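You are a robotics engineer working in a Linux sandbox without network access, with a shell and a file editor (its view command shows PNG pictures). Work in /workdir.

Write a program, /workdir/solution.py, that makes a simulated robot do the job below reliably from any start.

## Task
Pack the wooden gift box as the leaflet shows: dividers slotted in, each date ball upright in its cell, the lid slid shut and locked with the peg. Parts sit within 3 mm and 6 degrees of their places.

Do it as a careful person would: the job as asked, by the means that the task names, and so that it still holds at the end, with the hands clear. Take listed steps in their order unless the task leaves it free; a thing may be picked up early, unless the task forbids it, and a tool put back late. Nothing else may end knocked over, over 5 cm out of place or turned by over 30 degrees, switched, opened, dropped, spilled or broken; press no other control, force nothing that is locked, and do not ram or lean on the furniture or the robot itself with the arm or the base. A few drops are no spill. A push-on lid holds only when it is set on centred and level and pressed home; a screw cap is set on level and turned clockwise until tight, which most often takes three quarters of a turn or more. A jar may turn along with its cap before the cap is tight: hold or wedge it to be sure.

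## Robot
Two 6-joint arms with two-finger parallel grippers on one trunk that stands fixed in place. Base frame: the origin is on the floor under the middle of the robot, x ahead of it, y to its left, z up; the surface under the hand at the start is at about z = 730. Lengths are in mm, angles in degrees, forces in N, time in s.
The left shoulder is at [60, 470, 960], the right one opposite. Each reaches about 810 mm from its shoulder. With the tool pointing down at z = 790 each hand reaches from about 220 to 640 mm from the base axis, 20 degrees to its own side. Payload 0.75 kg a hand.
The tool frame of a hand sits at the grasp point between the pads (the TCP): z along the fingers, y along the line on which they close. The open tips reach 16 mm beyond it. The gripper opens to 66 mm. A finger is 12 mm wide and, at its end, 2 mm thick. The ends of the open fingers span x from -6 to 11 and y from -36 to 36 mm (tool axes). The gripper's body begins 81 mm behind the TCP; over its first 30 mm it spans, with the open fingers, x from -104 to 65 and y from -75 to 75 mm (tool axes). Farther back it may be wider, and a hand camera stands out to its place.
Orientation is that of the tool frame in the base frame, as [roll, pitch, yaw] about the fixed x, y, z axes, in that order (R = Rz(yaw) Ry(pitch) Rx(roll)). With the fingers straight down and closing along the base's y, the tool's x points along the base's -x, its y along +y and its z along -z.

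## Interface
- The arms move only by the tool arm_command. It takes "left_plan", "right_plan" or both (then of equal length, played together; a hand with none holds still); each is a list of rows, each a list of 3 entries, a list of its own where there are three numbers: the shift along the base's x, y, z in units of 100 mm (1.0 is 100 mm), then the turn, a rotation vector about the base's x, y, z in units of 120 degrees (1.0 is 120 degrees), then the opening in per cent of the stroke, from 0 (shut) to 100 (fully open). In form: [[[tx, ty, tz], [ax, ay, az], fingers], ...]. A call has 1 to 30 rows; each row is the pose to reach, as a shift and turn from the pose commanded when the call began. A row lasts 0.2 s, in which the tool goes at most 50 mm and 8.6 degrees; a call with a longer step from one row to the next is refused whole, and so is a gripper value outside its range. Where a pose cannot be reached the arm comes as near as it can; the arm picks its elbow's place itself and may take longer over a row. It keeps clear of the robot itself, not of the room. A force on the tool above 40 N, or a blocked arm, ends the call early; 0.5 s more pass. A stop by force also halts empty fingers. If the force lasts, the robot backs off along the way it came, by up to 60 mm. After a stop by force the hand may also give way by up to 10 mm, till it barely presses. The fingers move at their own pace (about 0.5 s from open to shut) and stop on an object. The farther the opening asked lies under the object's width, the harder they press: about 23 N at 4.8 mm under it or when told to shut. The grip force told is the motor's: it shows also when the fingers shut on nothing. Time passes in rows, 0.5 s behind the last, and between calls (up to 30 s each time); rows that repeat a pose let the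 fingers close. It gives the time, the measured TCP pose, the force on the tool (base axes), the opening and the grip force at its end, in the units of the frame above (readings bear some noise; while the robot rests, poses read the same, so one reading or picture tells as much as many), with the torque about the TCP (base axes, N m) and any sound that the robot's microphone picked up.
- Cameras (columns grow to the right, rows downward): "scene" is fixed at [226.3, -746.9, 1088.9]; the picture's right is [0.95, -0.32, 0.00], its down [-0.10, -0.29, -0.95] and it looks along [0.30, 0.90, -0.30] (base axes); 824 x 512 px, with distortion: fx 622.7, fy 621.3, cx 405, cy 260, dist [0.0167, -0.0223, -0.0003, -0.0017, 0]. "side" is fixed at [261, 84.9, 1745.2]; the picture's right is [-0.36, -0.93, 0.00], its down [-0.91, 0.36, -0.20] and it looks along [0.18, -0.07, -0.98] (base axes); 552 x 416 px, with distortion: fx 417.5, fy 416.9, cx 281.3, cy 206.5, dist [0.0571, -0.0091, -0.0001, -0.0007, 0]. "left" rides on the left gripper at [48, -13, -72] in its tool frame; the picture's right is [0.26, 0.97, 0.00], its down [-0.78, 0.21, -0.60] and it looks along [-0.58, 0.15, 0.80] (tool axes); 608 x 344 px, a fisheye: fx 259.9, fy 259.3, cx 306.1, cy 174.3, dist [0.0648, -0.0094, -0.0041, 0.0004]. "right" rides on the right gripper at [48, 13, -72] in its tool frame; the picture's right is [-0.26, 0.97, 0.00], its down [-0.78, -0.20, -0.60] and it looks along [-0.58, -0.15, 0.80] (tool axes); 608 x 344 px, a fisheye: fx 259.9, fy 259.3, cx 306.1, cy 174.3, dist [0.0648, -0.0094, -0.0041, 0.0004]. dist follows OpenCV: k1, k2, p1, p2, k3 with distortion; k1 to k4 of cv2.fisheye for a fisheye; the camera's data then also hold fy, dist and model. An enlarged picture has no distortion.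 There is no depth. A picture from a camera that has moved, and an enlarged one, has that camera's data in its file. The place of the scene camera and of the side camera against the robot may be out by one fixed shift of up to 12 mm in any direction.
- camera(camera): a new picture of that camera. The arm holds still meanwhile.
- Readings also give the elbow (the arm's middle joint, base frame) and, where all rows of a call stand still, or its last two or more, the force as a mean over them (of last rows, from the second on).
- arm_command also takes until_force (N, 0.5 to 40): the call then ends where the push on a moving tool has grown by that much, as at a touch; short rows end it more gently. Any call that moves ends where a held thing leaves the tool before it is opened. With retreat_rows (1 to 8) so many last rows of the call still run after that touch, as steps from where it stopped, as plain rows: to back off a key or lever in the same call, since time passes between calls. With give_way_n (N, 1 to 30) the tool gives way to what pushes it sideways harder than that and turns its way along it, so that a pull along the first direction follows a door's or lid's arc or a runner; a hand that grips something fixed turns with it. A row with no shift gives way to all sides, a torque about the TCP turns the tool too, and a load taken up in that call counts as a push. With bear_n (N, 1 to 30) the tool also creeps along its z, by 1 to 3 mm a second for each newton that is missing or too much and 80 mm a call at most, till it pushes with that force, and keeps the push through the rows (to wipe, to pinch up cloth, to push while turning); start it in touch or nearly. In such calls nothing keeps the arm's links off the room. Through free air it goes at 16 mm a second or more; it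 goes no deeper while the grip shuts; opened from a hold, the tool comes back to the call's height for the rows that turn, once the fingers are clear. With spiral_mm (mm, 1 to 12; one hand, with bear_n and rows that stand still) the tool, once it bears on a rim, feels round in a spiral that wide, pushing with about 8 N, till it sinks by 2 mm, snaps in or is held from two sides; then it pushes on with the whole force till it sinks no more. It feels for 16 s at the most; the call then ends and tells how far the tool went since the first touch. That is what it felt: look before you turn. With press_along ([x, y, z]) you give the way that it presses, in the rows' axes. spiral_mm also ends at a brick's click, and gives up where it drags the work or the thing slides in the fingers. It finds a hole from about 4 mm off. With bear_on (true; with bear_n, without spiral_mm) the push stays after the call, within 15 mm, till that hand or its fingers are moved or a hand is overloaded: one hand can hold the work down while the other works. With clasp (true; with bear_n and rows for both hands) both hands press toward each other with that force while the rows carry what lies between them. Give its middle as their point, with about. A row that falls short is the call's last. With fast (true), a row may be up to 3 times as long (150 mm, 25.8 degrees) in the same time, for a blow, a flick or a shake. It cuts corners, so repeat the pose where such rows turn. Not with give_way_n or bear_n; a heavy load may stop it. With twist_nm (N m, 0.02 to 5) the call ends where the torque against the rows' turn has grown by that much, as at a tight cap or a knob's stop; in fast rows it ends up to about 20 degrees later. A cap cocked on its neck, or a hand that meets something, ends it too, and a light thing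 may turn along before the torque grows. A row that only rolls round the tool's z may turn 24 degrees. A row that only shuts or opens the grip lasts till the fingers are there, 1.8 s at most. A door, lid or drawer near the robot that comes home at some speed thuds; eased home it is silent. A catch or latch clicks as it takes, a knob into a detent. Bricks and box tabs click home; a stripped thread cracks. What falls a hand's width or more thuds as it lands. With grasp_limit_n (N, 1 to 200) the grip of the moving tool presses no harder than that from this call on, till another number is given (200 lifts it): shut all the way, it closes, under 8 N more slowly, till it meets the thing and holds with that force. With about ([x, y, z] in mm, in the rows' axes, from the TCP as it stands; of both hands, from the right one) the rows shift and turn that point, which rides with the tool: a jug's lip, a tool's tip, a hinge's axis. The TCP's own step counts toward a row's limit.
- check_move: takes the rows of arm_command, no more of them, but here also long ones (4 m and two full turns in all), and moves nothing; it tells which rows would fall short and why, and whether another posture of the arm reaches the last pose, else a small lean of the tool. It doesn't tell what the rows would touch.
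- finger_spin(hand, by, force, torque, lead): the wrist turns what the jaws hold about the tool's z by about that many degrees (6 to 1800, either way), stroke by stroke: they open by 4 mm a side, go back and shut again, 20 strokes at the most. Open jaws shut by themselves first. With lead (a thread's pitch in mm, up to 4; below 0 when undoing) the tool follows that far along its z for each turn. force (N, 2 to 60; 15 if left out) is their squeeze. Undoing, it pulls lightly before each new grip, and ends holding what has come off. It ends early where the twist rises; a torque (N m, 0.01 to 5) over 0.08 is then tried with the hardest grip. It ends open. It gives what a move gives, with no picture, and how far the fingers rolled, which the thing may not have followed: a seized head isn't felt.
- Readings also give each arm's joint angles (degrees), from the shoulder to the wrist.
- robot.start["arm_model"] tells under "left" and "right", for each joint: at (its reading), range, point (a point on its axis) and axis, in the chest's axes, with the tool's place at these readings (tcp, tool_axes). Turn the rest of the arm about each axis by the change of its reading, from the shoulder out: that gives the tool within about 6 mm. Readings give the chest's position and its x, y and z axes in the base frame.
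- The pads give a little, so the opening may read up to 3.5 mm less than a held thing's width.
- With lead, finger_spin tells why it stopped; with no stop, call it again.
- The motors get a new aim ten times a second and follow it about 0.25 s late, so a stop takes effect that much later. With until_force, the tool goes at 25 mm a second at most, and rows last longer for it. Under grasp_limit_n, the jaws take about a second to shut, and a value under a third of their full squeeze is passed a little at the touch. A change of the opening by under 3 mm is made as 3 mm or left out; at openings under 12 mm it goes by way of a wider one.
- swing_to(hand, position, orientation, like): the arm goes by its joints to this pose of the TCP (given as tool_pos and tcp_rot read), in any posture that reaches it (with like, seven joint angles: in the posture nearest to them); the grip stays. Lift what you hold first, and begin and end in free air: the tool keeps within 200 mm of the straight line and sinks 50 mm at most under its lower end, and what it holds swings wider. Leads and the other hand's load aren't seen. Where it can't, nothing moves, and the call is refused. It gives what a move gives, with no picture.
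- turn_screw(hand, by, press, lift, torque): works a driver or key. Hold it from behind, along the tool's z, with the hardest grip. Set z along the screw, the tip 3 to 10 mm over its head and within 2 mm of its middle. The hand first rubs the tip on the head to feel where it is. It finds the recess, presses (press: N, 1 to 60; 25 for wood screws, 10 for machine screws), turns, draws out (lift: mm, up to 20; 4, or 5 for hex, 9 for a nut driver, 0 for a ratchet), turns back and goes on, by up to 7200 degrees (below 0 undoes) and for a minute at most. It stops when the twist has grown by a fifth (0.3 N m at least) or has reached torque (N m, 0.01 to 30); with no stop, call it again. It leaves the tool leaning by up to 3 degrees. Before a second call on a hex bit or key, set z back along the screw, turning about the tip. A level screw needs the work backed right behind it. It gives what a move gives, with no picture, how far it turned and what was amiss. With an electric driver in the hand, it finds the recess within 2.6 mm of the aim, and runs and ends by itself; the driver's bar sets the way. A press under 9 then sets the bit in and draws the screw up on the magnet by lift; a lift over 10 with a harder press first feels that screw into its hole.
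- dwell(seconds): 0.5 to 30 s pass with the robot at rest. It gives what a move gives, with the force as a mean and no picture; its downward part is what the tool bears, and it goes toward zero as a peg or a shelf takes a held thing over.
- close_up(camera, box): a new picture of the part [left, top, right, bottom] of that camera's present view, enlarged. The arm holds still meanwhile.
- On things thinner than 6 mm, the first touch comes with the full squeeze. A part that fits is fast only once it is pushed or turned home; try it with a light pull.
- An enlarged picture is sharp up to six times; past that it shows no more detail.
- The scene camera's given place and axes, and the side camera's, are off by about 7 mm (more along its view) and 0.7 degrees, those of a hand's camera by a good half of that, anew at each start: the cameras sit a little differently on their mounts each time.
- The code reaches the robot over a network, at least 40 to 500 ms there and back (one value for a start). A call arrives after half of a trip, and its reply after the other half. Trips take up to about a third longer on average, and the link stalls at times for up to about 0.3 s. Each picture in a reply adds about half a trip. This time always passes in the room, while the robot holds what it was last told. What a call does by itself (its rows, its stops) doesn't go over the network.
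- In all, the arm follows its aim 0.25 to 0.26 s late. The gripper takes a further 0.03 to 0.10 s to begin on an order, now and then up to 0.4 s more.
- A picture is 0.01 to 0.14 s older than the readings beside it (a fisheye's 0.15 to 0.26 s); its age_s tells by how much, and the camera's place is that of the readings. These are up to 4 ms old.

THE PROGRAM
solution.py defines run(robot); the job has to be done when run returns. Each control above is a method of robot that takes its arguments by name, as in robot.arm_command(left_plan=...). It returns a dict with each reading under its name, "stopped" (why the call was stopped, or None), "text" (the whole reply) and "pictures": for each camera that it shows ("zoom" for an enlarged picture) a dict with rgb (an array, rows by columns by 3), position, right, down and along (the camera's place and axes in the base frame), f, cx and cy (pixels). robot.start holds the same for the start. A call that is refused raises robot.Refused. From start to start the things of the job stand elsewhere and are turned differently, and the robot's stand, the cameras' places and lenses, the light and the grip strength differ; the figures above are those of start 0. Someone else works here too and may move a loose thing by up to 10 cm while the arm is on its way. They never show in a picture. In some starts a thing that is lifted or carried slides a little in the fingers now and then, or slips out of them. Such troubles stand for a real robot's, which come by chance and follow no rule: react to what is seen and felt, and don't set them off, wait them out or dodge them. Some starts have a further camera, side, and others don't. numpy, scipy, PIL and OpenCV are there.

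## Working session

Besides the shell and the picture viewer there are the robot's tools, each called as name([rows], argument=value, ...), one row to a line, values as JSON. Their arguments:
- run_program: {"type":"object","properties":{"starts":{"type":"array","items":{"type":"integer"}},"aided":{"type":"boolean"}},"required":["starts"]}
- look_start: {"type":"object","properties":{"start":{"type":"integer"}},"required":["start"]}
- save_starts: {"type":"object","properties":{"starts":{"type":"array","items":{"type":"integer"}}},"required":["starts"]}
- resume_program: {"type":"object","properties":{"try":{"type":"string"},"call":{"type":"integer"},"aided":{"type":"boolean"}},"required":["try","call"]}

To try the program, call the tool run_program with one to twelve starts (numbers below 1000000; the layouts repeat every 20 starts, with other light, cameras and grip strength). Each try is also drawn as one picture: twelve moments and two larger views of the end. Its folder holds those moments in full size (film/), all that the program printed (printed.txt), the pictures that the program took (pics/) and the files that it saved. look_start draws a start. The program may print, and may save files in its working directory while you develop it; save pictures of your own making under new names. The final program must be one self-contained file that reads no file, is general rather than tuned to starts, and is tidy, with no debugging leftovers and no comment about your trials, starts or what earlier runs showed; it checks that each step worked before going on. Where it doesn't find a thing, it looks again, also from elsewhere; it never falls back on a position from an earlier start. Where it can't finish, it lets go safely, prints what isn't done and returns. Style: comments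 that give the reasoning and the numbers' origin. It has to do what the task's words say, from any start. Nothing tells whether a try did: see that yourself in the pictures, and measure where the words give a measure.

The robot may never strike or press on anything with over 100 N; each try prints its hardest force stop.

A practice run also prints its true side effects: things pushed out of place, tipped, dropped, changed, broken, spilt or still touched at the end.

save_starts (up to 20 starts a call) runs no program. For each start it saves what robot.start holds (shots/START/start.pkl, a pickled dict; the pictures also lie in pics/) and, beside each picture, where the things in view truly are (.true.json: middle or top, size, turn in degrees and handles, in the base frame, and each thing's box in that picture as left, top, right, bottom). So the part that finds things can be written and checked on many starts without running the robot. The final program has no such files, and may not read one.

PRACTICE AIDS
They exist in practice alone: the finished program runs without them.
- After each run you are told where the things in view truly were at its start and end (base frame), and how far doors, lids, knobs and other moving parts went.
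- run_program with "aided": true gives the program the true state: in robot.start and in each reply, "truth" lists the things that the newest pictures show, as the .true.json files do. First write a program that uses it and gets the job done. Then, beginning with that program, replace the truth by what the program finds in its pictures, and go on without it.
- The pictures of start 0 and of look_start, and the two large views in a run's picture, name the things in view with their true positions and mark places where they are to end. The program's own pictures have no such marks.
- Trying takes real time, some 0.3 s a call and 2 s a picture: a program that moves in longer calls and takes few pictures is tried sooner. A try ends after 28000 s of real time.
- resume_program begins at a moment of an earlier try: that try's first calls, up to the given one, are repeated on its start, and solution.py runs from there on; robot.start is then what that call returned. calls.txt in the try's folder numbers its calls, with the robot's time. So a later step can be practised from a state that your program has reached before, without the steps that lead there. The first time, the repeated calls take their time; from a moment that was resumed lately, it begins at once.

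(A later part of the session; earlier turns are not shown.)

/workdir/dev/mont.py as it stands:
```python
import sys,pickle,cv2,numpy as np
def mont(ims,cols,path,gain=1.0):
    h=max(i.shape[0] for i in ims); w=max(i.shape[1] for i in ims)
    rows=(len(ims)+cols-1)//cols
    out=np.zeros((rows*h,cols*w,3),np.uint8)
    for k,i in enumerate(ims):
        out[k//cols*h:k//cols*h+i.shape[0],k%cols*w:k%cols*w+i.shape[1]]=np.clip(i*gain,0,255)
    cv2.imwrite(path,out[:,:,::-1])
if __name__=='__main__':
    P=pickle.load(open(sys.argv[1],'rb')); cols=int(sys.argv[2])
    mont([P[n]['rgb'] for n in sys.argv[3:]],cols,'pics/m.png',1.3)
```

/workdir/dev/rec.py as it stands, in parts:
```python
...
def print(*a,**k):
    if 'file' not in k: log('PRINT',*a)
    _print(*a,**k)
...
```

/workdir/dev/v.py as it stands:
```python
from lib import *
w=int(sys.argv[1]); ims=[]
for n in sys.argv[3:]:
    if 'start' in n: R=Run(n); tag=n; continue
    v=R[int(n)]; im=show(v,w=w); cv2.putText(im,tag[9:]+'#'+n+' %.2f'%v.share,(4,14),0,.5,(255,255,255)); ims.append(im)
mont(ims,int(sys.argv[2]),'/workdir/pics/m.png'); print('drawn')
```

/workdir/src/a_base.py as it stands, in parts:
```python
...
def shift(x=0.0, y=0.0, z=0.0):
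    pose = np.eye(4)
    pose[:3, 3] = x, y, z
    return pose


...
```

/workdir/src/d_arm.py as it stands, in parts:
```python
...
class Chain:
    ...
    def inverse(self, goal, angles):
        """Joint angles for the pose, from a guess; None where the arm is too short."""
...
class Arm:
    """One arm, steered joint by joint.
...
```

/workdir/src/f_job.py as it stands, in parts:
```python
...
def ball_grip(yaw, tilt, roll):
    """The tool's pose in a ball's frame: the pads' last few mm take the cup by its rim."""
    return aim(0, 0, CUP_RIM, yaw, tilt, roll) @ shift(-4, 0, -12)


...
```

```bash
cd /workdir && python3 dev/v.py 400 3 019_start3 280 284 287 019_start9 66 019_start5 317 353; grep -A12 "^463 PRINT" runs/019_start0/log.txt | cut -c1-130 | tail -8; sed -n '/^517 /,/^550 /p' runs/019_start5/log.txt | grep -v " box " | cut -c1-140; python3 - <<'E'
import sys; sys.path.insert(0,'/workdir/dev')
from lib import *
st=pickle.load(open('shots/9/start.pkl','rb'))
class Rb: start=st
A=Arm(Rb,'right'); print(A.chain.range.T)
for roll in(-5,0,5):
  for z in(890,812,790,770):
    g=shift(438.9,-284.9,z-27.5)@ball_grip(26,30,roll); print(roll,z,A.chain.inverse(g,A.angles))
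E
```

```text
drawn
470 grip left 66.0 -> 65.5 0.0
471 grip right 8.0 -> 8.2 0.1
474   move r move<search [ 490. -215.  890.] by 70.2 miss [-0.6 -1.2  0.9] F [ 1.6  0.7 -0.8]
475 #291 find_round<find cocoa_ball 0.95 38 [ 7.   7.7  0.3 -0.  -0.  -0. ] @ [ 569.  -154.8  740.3]
475 #292 find_round<find cocoa_ball 0.00 0 [0. 0. 0. 0. 0. 0.] @ [479.5  -0.5 740. ]
476   move r move<take [ 569.3 -155.8  812.9] by 126.9 miss [-1.4  0.1 -0.4] F [-6.2 -4.8 -2.2]
477 #293 take<take_ball cocoa_ball 0.86 68 [ 0.1 -0.5 -0.3  0.   0.   0. ] @ [ 569.  -155.3  740.1]
478   move r move<take [ 569.3 -156.4  767.7] by 44.9 miss [1.6 0.9 1.7] F [ 0.   1.4 -2.3]
517 #324 measure<close_lid lid 0.80 415 [ 0.1 -0.3  0.2 -0.   0.1  0. ] @ [372.  226.2 739.8]
518   move l settle<close_lid [369.5 325.6 814.8] by 1.7 miss [ 1.2 -0.6  0.1] F [ 3.2 -0.9 -4.7]
519 #326 measure<close_lid lid 0.79 410 [-0.2  0.3 -0.2  0.1 -0.  -0.1] @ [372.1 226.4 739.4]
520   move l settle<close_lid [369.5 325.5 815. ] by 1.2 miss [-1.6  1.2  0.1] F [ 2.  -0.2 -3. ]
521 #328 measure<close_lid lid 0.80 402 [-0.  -0.2 -0.3 -0.1 -0.   0. ] @ [367.6 228.5 738.4]
522   move l settle<close_lid [369.6 325.7 815.1] by 2.0 miss [-0.3 -0.3 -0. ] F [ 1.6 -0.4 -1.4]
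523 #330 measure<close_lid lid 0.80 411 [ 0.   1.   0.2 -0.1 -0.1  0. ] @ [370.5 227.9 738.5]
524   move l settle<close_lid [369.8 324.6 815.2] by 1.0 miss [-0.2  0.4  0.1] F [ 1.4 -0.7 -1.4]
525 #332 measure<close_lid lid 0.80 406 [ 0.2  0.  -0.  -0.  -0.1  0.1] @ [369.4 227.3 738.7]
526   move l settle<close_lid [369.9 324.5 815.2] by 0.5 miss [-0.1  0.3  0.1] F [-2.8  0.7 -3.7]
527 #334 measure<close_lid lid 0.81 407 [-0.2  0.   0.1  0.   0.1 -0.1] @ [369.6 227.1 738.6]
528   move l settle<close_lid [369.9 324.5 815.4] by 0.3 miss [0.3 0.3 0.3] F [ 1.9 -0.7 -3.1]
529 #336 measure<close_lid lid 0.80 409 [ 0.1  0.4 -0.3  0.1 -0.   0. ] @ [370.9 227.5 738.6]
530   move l move<settle [369.8 324.2 814.1] by 1.7 miss [ 0.1  0.1 -0.2] F [ 3.  -0.5 -3.9]
531 #338 measure<close_lid lid 0.78 393 [-0.2 -1.6  0.2  0.1  0.2  0. ] @ [370.3 225.2 737.2]
532   move l settle<close_lid [369.7 325.9 813.9] by 1.6 miss [ 0.3 -0.2  0.3] F [ 1.4 -0.2 -2. ]
533 #340 measure<close_lid lid 0.81 408 [-0.1 -0.  -0.3 -0.  -0.  -0.1] @ [369.4 226.9 736.8]
534   move l move<carry [369.9 325.4 806.1] by 8.1 miss [ 0.4 -0.6 -0.1] F [ 1.8 -1.3 -2.2]
535 #342 measure<close_lid lid 0.81 411 [ 0.1  0.3  0.5 -0.4 -0.  -0. ] @ [369.5 226.5 729.6]
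536   move l move<carry [370.5 300.9 807. ] by 23.9 miss [-0.5  1.1 -0.3] F [ 0.5  0.1 -3.6]
537 #344 measure<close_lid lid 0.74 345 [ 0.1 -0.2  0.7  0.1 -0.3 -0. ] @ [369.4 203.6 729.5]
538   move l move<carry [372.  261.6 805.4] by 40.5 miss [ 0.1 -0.2 -0.1] F [ 2.5 -1.  -2.9]
539 #346 measure<close_lid lid 0.90 396 [-0.  -1.   1.7  0.1  0.2  0.1] @ [371.  160.7 728.8]
540   move l move<carry [373.6 202.7 807.2] by 58.7 miss [-0.   1.9 -2.3] F [-5.1  4.3 -4.7]
541 #348 measure<close_lid lid 0.72 373 [-0.7  2.3  3.1  0.7 -0.7 -0.1] @ [372.8 105.5 728. ]
542   move l move<settle [375.2 201.1 803. ] by 4.4 miss [ 0.6 -0.6  0. ] F [-4.8  2.3 -1.7]
543 #350 measure<close_lid lid 0.69 344 [-0.1 -0.4 -0.  -0.2  0.2 -0.1] @ [373.9  99.9 726.9]
544   move r move<close_lid [379.9 -94.  837.1] by 115.8 miss [ 2.1 -0.4  2. ] F [-1.1 -1.6  0.5]
545   move r move<close_lid [379.3 -81.1 767.1] by 73.3 miss [ 0.8  0.9 -1.5] F [ 2.3  3.4 -2.9]
546 grip left 24 -> 24.3 0.1
547   move l move<carry [377.4 122.7 810.2] by 78.0 miss [-0.4  1.  -0.6] F [-6.1  5.4 -2. ]
548   move l move<close_lid [377.1 126.6 809.7] by 3.0 miss [ 0.2 -0.  -1.4] F [ 3.9 -4.4 -1.7]
549   move l move<rise [377.3 126.6 858.3] by 50.0 miss [-0.7  0.5  0.5] F [ 4.  -3.8  0.3]
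550   move l move<close_lid [420. 350. 920.] by 235.2 miss [1.2 0.2 0.5] F [ 2.  -0.5 -0.9]
[[-175. -104.    2. -175. -105. -175.]
 [ 175.   70.  178.  175.  126.  175.]]
-5 890 [ 29.34   5.61 123.82 -18.11  21.91  19.76]
-5 812 [ 29.34  17.35 127.19 -49.12   8.83  51.65]
-5 790 [ 29.34  21.18 127.39 -75.14   6.9   77.91]
-5 770 [  29.35   24.8   127.28 -104.55    6.89  107.54]
0 890 [ 26.03   5.37 123.98  -0.05  20.7    0.04]
0 812 [ 26.03  17.11 127.4   -0.2    5.53   0.19]
0 790 [ 26.03  20.95 127.62  -0.76   1.49   0.75]
0 770 [ 26.03  24.58 127.52   0.49  -2.05  -0.5 ]
5 890 [ 22.73   5.61 123.83  18.03  21.88 -19.7 ]
5 812 [ 22.74  17.34 127.22  49.07   8.78 -51.63]
5 790 [ 22.74  21.17 127.42  75.31   6.85 -78.09]
5 770 [  22.75   24.8   127.31  104.94    6.85 -107.92]
```

View /workdir/pics/m.png

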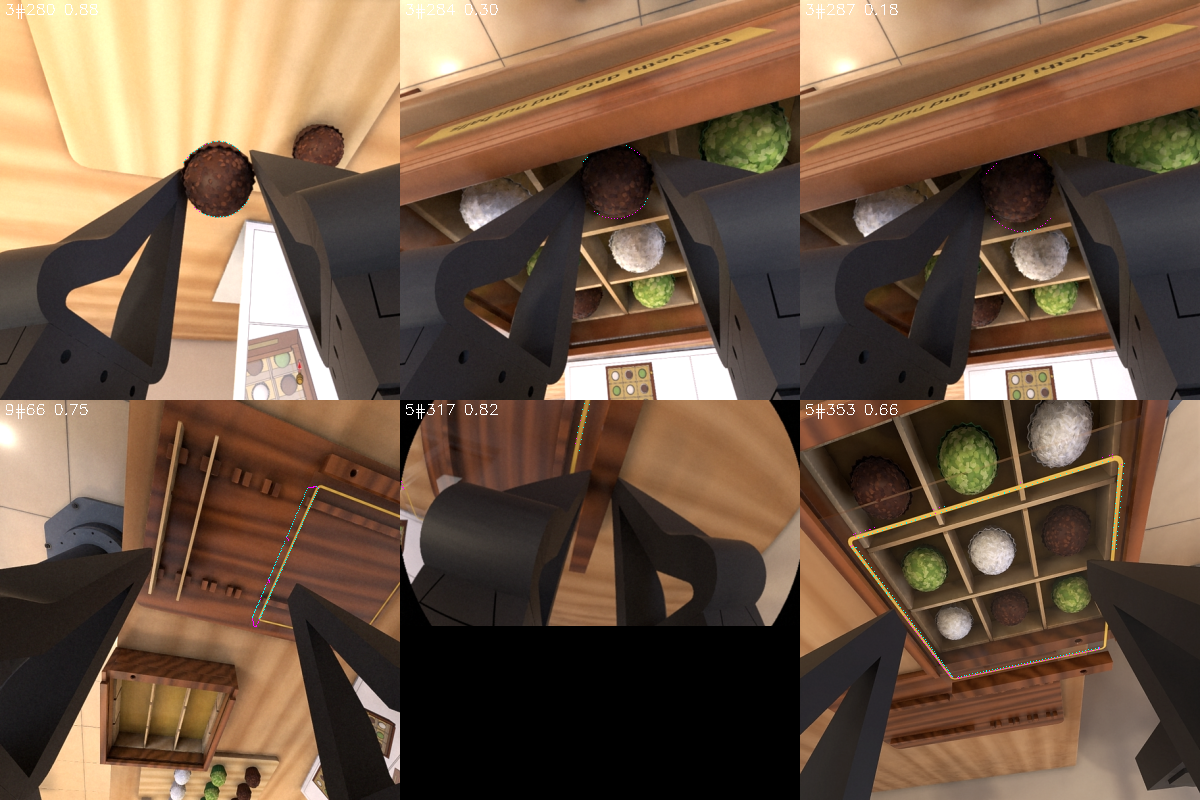

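```bash
cd /workdir && wc -l src/*.py dev/*.py dev/*.sh && cat src/a_base.py src/b_view.py
```

```text
    71 src/a_base.py
   316 src/b_view.py
   136 src/c_shapes.py
   243 src/d_arm.py
   125 src/e_find.py
   547 src/f_job.py
    13 src/z_run.py
    12 dev/a1.py
    15 dev/a10.py
    20 dev/a11.py
    20 dev/a12.py
    14 dev/a13.py
    18 dev/a14.py
    12 dev/a15.py
    16 dev/a16.py
    17 dev/a2.py
    18 dev/a3.py
    17 dev/a4.py
     7 dev/a5.py
    18 dev/a6.py
     9 dev/a7.py
    36 dev/a8.py
    28 dev/a9.py
    20 dev/boxfit.py
    28 dev/cells.py
    34 dev/dims.py
    25 dev/e1.py
    32 dev/e2.py
    28 dev/e3.py
    25 dev/e4.py
    41 dev/e5.py
    10 dev/e6.py
    14 dev/e7.py
    27 dev/explib.py
    26 dev/fing.py
    47 dev/fing2.py
    48 dev/fing3.py
    28 dev/kin.py
    32 dev/lib.py
    27 dev/lidm.py
    23 dev/lidm2.py
    11 dev/mont.py
    79 dev/rec.py
     6 dev/v.py
    49 dev/vis0.py
     3 dev/mk.sh
     5 dev/rs.sh
  2396 total
import itertools
from functools import partial

import cv2
import numpy as np
from scipy.ndimage import gaussian_filter1d
from scipy.optimize import least_squares
from scipy.spatial.transform import Rotation

inv = np.linalg.inv
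norm = np.linalg.norm


class Trouble(Exception):
    """A step can't go on as planned."""


# ---------------------------------------------------------------- poses (4 x 4, mm and degrees)

def shift(x=0.0, y=0.0, z=0.0):
    pose = np.eye(4)
    pose[:3, 3] = x, y, z
    return pose


def turn(x=0.0, y=0.0, z=0.0):
    """The pose that turns by the rotation vector (x, y, z)."""
    pose = np.eye(4)
    pose[:3, :3] = cv2.Rodrigues(np.radians([x, y, z]))[0]
    return pose


def step_pose(six):
    return shift(*six[:3]) @ turn(*six[3:])


def rotvec(pose):
    return Rotation.from_matrix(pose[:3, :3]).as_rotvec(degrees=True)


def gap(goal, now):
    """Shift and turn, in the axes of the frame that both are given in, that take now to goal."""
    return np.r_[goal[:3, 3] - now[:3, 3], rotvec(goal[:3, :3] @ now[:3, :3].T)]


def moved(pose, six):
    """The inverse of gap: pose shifted, and turned about its own origin, in its parent's axes."""
    new = turn(*six[3:]) @ pose
    new[:3, 3] = pose[:3, 3] + six[:3]
    return new


def put(pose, points):
    return np.asarray(points, float) @ pose[:3, :3].T + pose[:3, 3]


def heading(pose):
    return np.degrees(np.arctan2(pose[1, 0], pose[0, 0]))


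def lean(pose):
    return np.degrees(np.arccos(np.clip(pose[2, 2], -1, 1)))


def upright(pose, z=None):
    """The level pose with the same place and heading, at height z if that is given."""
    return shift(pose[0, 3], pose[1, 3], pose[2, 3] if z is None else z) @ turn(z=heading(pose))


def unit(vectors):
    return vectors / np.maximum(norm(vectors, axis=-1, keepdims=True), 1e-9)


# ---------------------------------------------------------------- pictures

class View:
    """A picture with its lens. pose is the camera's place as the robot reads it."""

    def __init__(self, picture):
        self.rgb = picture["rgb"]
        self.height, self.width = self.rgb.shape[:2]
        self.focal = np.array([picture["f"], picture.get("fy", picture["f"])])
        self.fisheye = picture.get("model") == "fisheye"
        # A fisheye's centre counts from the corner of the first pixel, not from its middle.
        self.centre = np.array([picture["cx"], picture["cy"]]) - 0.5 * self.fisheye
        self.dist = np.asarray(picture.get("dist", np.zeros(5)), float)
        self.pose = shift(*picture["position"])
        axes = np.array([picture["right"], picture["down"], picture["along"]]).T
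        self.pose[:3, :3] = Rotation.from_matrix(axes).as_matrix()
        smooth = cv2.GaussianBlur(self.rgb.astype(np.float32), (0, 0), 0.6)
        self.colour = smooth + 8  # the 8 keeps the noise of dark pixels out of the ratios
        # All wood is reddish; the robot and the fisheye's corners are broad, dark and grey.
        smooth = cv2.GaussianBlur(smooth, (0, 0), 1.2)
        grey = (smooth[..., 0] < 1.25 * smooth[..., 2] + 4) & (smooth.max(2) < 90)
        grey = cv2.morphologyEx(grey.astype(np.uint8), cv2.MORPH_OPEN, np.ones((7, 7), np.uint8))
        self.blind = cv2.dilate(grey, np.ones((7, 7), np.uint8))
        self.hands = []  # (shape, pose) of the fingers that may stand in the way

    def pixels(self, points):
        """Where points, given in the camera's frame, fall in the picture."""
        k = self.dist
        if self.fisheye:
            radius = np.maximum(np.hypot(points[..., 0], points[..., 1]), 1e-9)
            angle = np.arctan2(radius, points[..., 2])
            a2 = np.minimum(angle, 1.5) ** 2
            bent = angle * (1 + a2 * (k[0] + a2 * (k[1] + a2 * (k[2] + a2 * k[3]))))
            return points[..., :2] * (bent / radius)[..., None] * self.focal + self.centre
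        x, y = np.moveaxis(points[..., :2] / np.maximum(points[..., 2:], 1e-3), -1, 0)
        r2 = np.minimum(x * x + y * y, 2.0)
        gain = 1 + r2 * (k[0] + r2 * k[1])
        flat = np.stack([x * gain + 2 * k[2] * x * y + k[3] * (r2 + 2 * x * x),
                         y * gain + 2 * k[3] * x * y + k[2] * (r2 + 2 * y * y)], -1)
        return flat * self.focal + self.centre

    def rays(self, pixels):
        """Unit rays in the camera's frame through the pixels."""
        pixels = np.asarray(pixels, float)
        flat = (pixels - self.centre) / self.focal
        for _ in range(8):
            if self.fisheye:
                angle = norm(flat, axis=-1, keepdims=True)
                rays = np.concatenate([flat * np.sinc(angle / np.pi), np.cos(angle)], -1)
            else:
                rays = unit(np.concatenate([flat, np.ones_like(flat[..., :1])], -1))
            flat = flat + (pixels - self.pixels(rays)) / self.focal
        return rays

    def sample(self, image, pixels):
        """Bilinear look-up at an (n, m, 2) array of pixels."""
        return cv2.remap(image, pixels.astype(np.float32), None, cv2.INTER_LINEAR,
                         borderMode=cv2.BORDER_REPLICATE)

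    def usable(self, pixels):
        """Which pixels lie in the picture and not on the robot."""
        col, row = np.moveaxis(np.rint(np.clip(pixels, -9, 1e4)).astype(int), -1, 0)
        inside = (col > 1) & (row > 1) & (col < self.width - 2) & (row < self.height - 2)
        return inside & (self.blind[row * inside, col * inside] == 0)

    def map(self, z, middle, half, step=1.0):
        """The picture laid on the level plane at z: colours, usable cells, and the cells' places."""
        ticks = np.arange(-half, half + 0.1, step)
        places = np.stack(np.meshgrid(middle[0] + ticks, middle[1] + ticks, [z], indexing="ij"), -1)[:, :, 0]
        pixels = self.pixels(put(inv(self.pose), places))
        return self.sample(self.colour, pixels), self.usable(pixels), places

    def on_plane(self, pixels, z):
        """Where the rays through the pixels meet the level plane at z."""
        rays = self.rays(pixels) @ self.pose[:3, :3].T
        return self.pose[:3, 3] + rays * (z - self.pose[2, 3]) / np.minimum(rays[..., 2:], -1e-3)

    def fit(self, shape, prior, doubt, others=(), enough=0.75):
        """The pose of a shape near prior; doubt: the prior's standard errors in its own axes."""
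        back = inv(self.pose)
        others = [(other, back @ place) for other, place in list(others) + self.hands]
        fit = fit_shape(self, shape, back @ prior, doubt, others, enough)
        fit.pose = self.pose @ fit.pose
        return fit

    def locate(self, shape, guess, doubt, others=(), wider=3.0):
        """The pose of a thing that should be near guess. A poor fit is tried again more widely."""
        fit = self.fit(shape, guess, doubt, others)
        if fit.share < shape.least + 0.22:
            wide = self.fit(shape, guess, np.multiply(wider, doubt), others)
            if wide.share > fit.share + 0.1 and wide.count > fit.count:
                fit = wide
        if not shape.shown_by(fit):
            raise Trouble(f"the {shape.name} isn't seen where it should be")
        return fit.pose


# Rough colours of the materials; only their ratios count. ANY stands for a look that isn't known.
# PALE is birch that faces up inside the box, where it gets more light than the sides do.
WALNUT, BIRCH, PALE, FELT, TABLE, GOLD, BRASS, COCONUT, PISTACHIO, COCOA, ANY = range(11)
COLOURS = np.log(np.array([(92, 48, 32), (150, 114, 74), (225, 175, 118), (160, 122, 45), (165, 112, 72),
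                           (190, 145, 55), (125, 82, 20), (185, 167, 150), (100, 108, 48),
                           (60, 34, 24), (1, 1, 1)]) + 8.0)
# Shading moves all three channels alike by about 0.2; grain and tint move each by about 0.06.
SCATTER = inv(0.2 ** 2 * np.ones((3, 3)) + 0.06 ** 2 * np.eye(3))


class Shape:
    """A thing as blocks (x range, y range, z range, material) in its own frame, before a ground.

    It counts as seen where the share least of its expected edge points is found, and fewest of them.
    """

    def __init__(self, name, blocks, ground=TABLE, spacing=3.0, least=0.5, fewest=30):
        self.name, self.least, self.fewest = name, least, fewest
        spans = np.sort(np.array([block[:3] for block in blocks], float), axis=2)
        self.low, self.high = spans[..., 0], spans[..., 1]
        self.material = np.array([block[3] for block in blocks] + [ground])
        points, along = [], []
        for span, material in zip(spans, self.material):
            for axis in range(3 if material != ANY else 0):
                count = int(np.ceil(np.ptp(span[axis]) / spacing))
                ticks = span[axis, 0] + np.ptp(span[axis]) * (np.arange(count) + 0.5) / count
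                ranges = [ticks if other == axis else span[other] for other in range(3)]
                points += list(itertools.product(*ranges))
                along += [np.eye(3)[axis]] * (4 * count)
        self.points, self.along = np.array(points), np.array(along)

    def shown_by(self, fit):
        return fit.share >= self.least and fit.count >= self.fewest

    def cast(self, eye, rays):
        """The material that each ray from eye meets first, and how far off (own frame)."""
        rays = np.where(np.abs(rays) < 1e-9, 1e-9, rays).astype(np.float32)
        enter, leave = 0.0, np.inf
        for axis in range(3):
            a = (self.low[:, axis] - eye[axis]).astype(np.float32) / rays[:, axis, None]
            b = (self.high[:, axis] - eye[axis]).astype(np.float32) / rays[:, axis, None]
            enter, leave = np.maximum(enter, np.minimum(a, b)), np.minimum(leave, np.maximum(a, b))
        reach = np.c_[np.where(enter < leave, enter, np.inf), np.full(len(rays), 1e5)]
        return self.material[reach.argmin(1)], reach.min(1)

    def edges(self, view, pose, others=()):
        """Points of the edges that part two materials in the view.

        Gives the points, their pixels, the normals there and the colour step along each normal.
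        others holds (shape, pose) of things around; all poses are in the camera's frame.
        """
        keep = view.usable(view.pixels(put(pose, self.points)))
        points, along = self.points[keep], self.along[keep]
        eye = inv(pose)[:3, 3]
        rays, distance = unit(points - eye), norm(points - eye, axis=1)
        across = unit(np.cross(rays, along))
        # Rays just beside an edge, and 1.5 pixels off, tell what is seen on its two sides.
        beside = np.vstack([unit(rays + across * k / view.focal[0]) for k in (0.3, -0.3, 1.5, -1.5)])
        material, reach = self.cast(eye, beside)
        for shape, place in others:
            link = inv(place) @ pose
            theirs, their_reach = shape.cast(inv(place)[:3, 3], beside @ link[:3, :3].T)
            material = np.where(their_reach < reach, theirs, material)
            reach = np.minimum(reach, their_reach)
        plus, minus, far_plus, far_minus = material.reshape(4, -1)
        keep = (plus != minus) & (plus == far_plus) & (minus == far_minus)
        keep &= (plus != ANY) & (minus != ANY) & (reach.reshape(4, -1)[:2].min(0) > distance - 2)
        keep &= np.abs((rays * along).sum(1)) < 0.97
        points, along, across = points[keep], along[keep], across[keep]
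        pixels = view.pixels(put(pose, points))
        normals = unit(view.pixels(put(pose, points + 0.1 * along)) - pixels)[:, ::-1] * (1, -1)
        aside = view.pixels(put(pose, points + 0.1 * across)) - pixels
        normals *= np.sign((normals * aside).sum(1))[:, None]
        return points, pixels, normals, COLOURS[plus[keep]] - COLOURS[minus[keep]]


class Round(Shape):
    """A turned thing of one material: convex parts, each given as (height, radius) circles."""

    def __init__(self, name, parts, material, ground=BIRCH, least=0.5):
        blocks = [((-r, r), (-r, r), (part[0][0], part[-1][0]), ANY)
                  for part in parts for r in [max(radius for _, radius in part)]]
        super().__init__(name, blocks, ground, least=least, fewest=9)
        self.own, self.ground = material, ground
        angles = np.radians(np.arange(0, 360, 4))
        self.parts = [np.array([(r * np.cos(a), r * np.sin(a), z) for z, r in part for a in angles])
                      for part in parts]

    def edges(self, view, pose, others=()):
        """As for blocks, but the edges are the outline, which changes with the view."""
        rims, outlines = [], []
        for part in self.parts:
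            flat = put(pose, part)
            flat = flat[:, :2] / np.maximum(flat[:, 2:], 1)
            corners = part[cv2.convexHull(flat.astype(np.float32), returnPoints=False)[:, 0]]
            corners = np.vstack([corners, corners[:1]])
            outline = view.pixels(put(pose, corners))
            run = np.r_[0, np.cumsum(norm(np.diff(outline, axis=0), axis=1))]
            ticks = np.linspace(0, run[-1], 70, endpoint=False)
            rims.append(np.array([np.interp(ticks, run, c) for c in corners.T]).T)
            outlines.append(outline.astype(np.float32))
        points = np.vstack(rims)
        pixels = view.pixels(put(pose, points)).reshape(len(rims), -1, 2)
        normals = unit(np.roll(pixels, -1, 1) - np.roll(pixels, 1, 1))[..., ::-1] * (1, -1)
        pixels, normals = pixels.reshape(-1, 2), normals.reshape(-1, 2)
        beyond = pixels + 1.5 * normals
        keep = view.usable(pixels)
        for outline in outlines:
            keep &= np.array([cv2.pointPolygonTest(outline, tuple(p), False) < 0 for p in beyond.tolist()])
        behind, reach = np.full(len(points), self.ground), np.full(len(points), 1e5)
        for shape, place in others:
            theirs, their_reach = shape.cast(inv(place)[:3, 3], view.rays(beyond) @ place[:3, :3])
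            behind, reach = np.where(their_reach < reach, theirs, behind), np.minimum(reach, their_reach)
        keep &= (behind != ANY) & (reach > norm(put(pose, points), axis=1) - 2)
        return points[keep], pixels[keep], normals[keep], COLOURS[behind[keep]] - COLOURS[self.own]


def edge_profiles(view, pixels, normals, steps, reach):
    """How well the colour step at each half pixel along each normal matches the expected one."""
    ticks = np.arange(-2 * reach - 2, 2 * reach + 3) / 2
    lines = pixels[:, None] + normals[:, None] * ticks[:, None]
    tangents = (normals[:, ::-1] * (1, -1))[:, None]
    colour = sum(view.sample(view.colour, lines + k * tangents) for k in (-1.2, 0, 1.2)) / 3
    # Ratios are the same under any exposure or tint. A logarithm would draw a blurred edge toward
    # its dark side, so the short profiles that place an edge are divided by their mean instead.
    colour = colour / colour.mean(1, keepdims=True) if reach < 5 else np.log(colour)
    weights = steps @ SCATTER
    level = np.einsum("nmc,nc->nm", colour, weights / (weights * steps).sum(1, keepdims=True))
    return (level[:, 4:] - level[:, :-4]) * view.usable(lines[:, 2:-2])


def pixel_slopes(view, pose, points, pixels, normals):
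    """Pixels that each edge point moves along its normal for a mm or degree of the pose."""
    return np.array([((view.pixels(put(pose @ step_pose(0.01 * e), points)) - pixels)
                      * normals).sum(1) / 0.01 for e in np.eye(6)]).T


class Fit:
    """A fitted pose; share: the part of the expected edges found; spread: its standard errors."""

    def __init__(self, pose, share=0.0, count=0, spread=np.full(6, np.inf)):
        self.pose, self.share, self.count, self.spread = pose, share, count, spread


def search_pose(view, shape, pose, doubt, others, rng):
    """Cross-entropy search for the pose that lays the most edges on matching colour steps."""
    points, pixels, normals, steps = shape.edges(view, pose, others)
    if len(points) < 12:
        return pose
    pick = rng.permutation(len(points))[:400]
    points, pixels, normals, steps = points[pick], pixels[pick], normals[pick], steps[pick]
    slopes = pixel_slopes(view, pose, points, pixels, normals)
    reach = int(np.clip(3 * np.median(norm(slopes * doubt, axis=1)), 5, 70))
    match = np.tanh(2.5 * np.maximum(edge_profiles(view, pixels, normals, steps, reach) - 0.08, 0))
    match[:, [0, -1]] = 0
    mean, root = np.zeros(6), np.diag(doubt)
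    for _ in range(14):
        blur = np.clip(0.35 * np.median(norm(slopes @ root, axis=1)), 0.5, 8)
        soft = gaussian_filter1d(match, 2 * blur, axis=1, mode="constant") * np.sqrt(blur)
        tries = mean + rng.standard_normal((700, 6)) @ root.T
        index = np.clip(np.rint(2 * (tries @ slopes.T + reach)).astype(int), 0, 4 * reach)
        score = soft[np.arange(len(points)), index].mean(1) - 0.002 * ((tries / doubt) ** 2).sum(1)
        best = tries[np.argsort(-score)[:45]]
        spread = 0.75 * np.cov(best.T) + 0.25 * root @ root.T
        mean, root = best.mean(0), np.linalg.cholesky(spread + 1e-12 * np.eye(6))
    return pose @ step_pose(mean)


def edge_offsets(view, pixels, normals, steps, reach):
    """Sub-pixel offset of the matching step near each edge point, and whether there is one."""
    match = edge_profiles(view, pixels, normals, steps, reach)
    ticks = np.arange(-2 * reach, 2 * reach + 1) / 2
    peak = (match * np.exp(-(ticks / reach) ** 2))[:, 1:-1].argmax(1) + 1
    rows = np.arange(len(match))
    for _ in range(2):
        peak = np.clip(peak + np.sign(match[rows, peak + 1] - match[rows, peak]).clip(0)
                       - np.sign(match[rows, peak - 1] - match[rows, peak]).clip(0),
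                       1, len(ticks) - 2).astype(int)
    left, top, right = (match[rows, peak + k] for k in (-1, 0, 1))
    fine = 0.25 * (left - right) / np.minimum(left - 2 * top + right, -1e-6)
    return ticks[peak] + np.clip(fine, -0.5, 0.5), (top > 0.14) & (top >= np.maximum(left, right))


def polish_pose(view, shape, pose, prior, doubt, others):
    """Robust least squares on the sub-pixel edges, held loosely to the prior pose."""
    for reach in (4, 3, 2):
        points, pixels, normals, steps = shape.edges(view, pose, others)
        if len(points) < 12:
            return Fit(pose)
        offsets, found = edge_offsets(view, pixels, normals, steps, reach)
        slopes = pixel_slopes(view, pose, points, pixels, normals)
        link = inv(pose) @ prior
        back, six = np.r_[link[:3, 3], rotvec(link)], np.zeros(6)
        for _ in range(6):
            # Neighbouring edge points err alike, so each counts as if it were good to 1 pixel.
            weights = found / (1 + ((offsets - slopes @ six) / (0.25 * reach)) ** 2)
            normal = slopes.T @ (slopes * weights[:, None]) + np.diag(doubt ** -2.0)
            six = np.linalg.solve(normal, slopes.T @ (weights * offsets) + back / doubt ** 2)
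        pose = pose @ step_pose(six)
    good = found & (np.abs(offsets - slopes @ six) < 1.0)
    return Fit(pose, good.mean(), int(good.sum()), np.sqrt(np.diag(inv(normal))))


def fit_shape(view, shape, prior, doubt, others=(), enough=0.7):
    """Search, then polish, with new random tries until enough of the edges are found."""
    doubt = np.array(doubt, float)
    best = Fit(prior)
    for seed in range(4):
        rng = np.random.default_rng(seed)
        pose = search_pose(view, shape, prior, doubt, others, rng)
        pose = search_pose(view, shape, pose, 0.35 * doubt, others, rng)
        fit = polish_pose(view, shape, pose, prior, doubt, others)
        if fit.count * fit.share > best.count * best.share:
            best = fit
        if best.share >= enough:
            break
    return best
```

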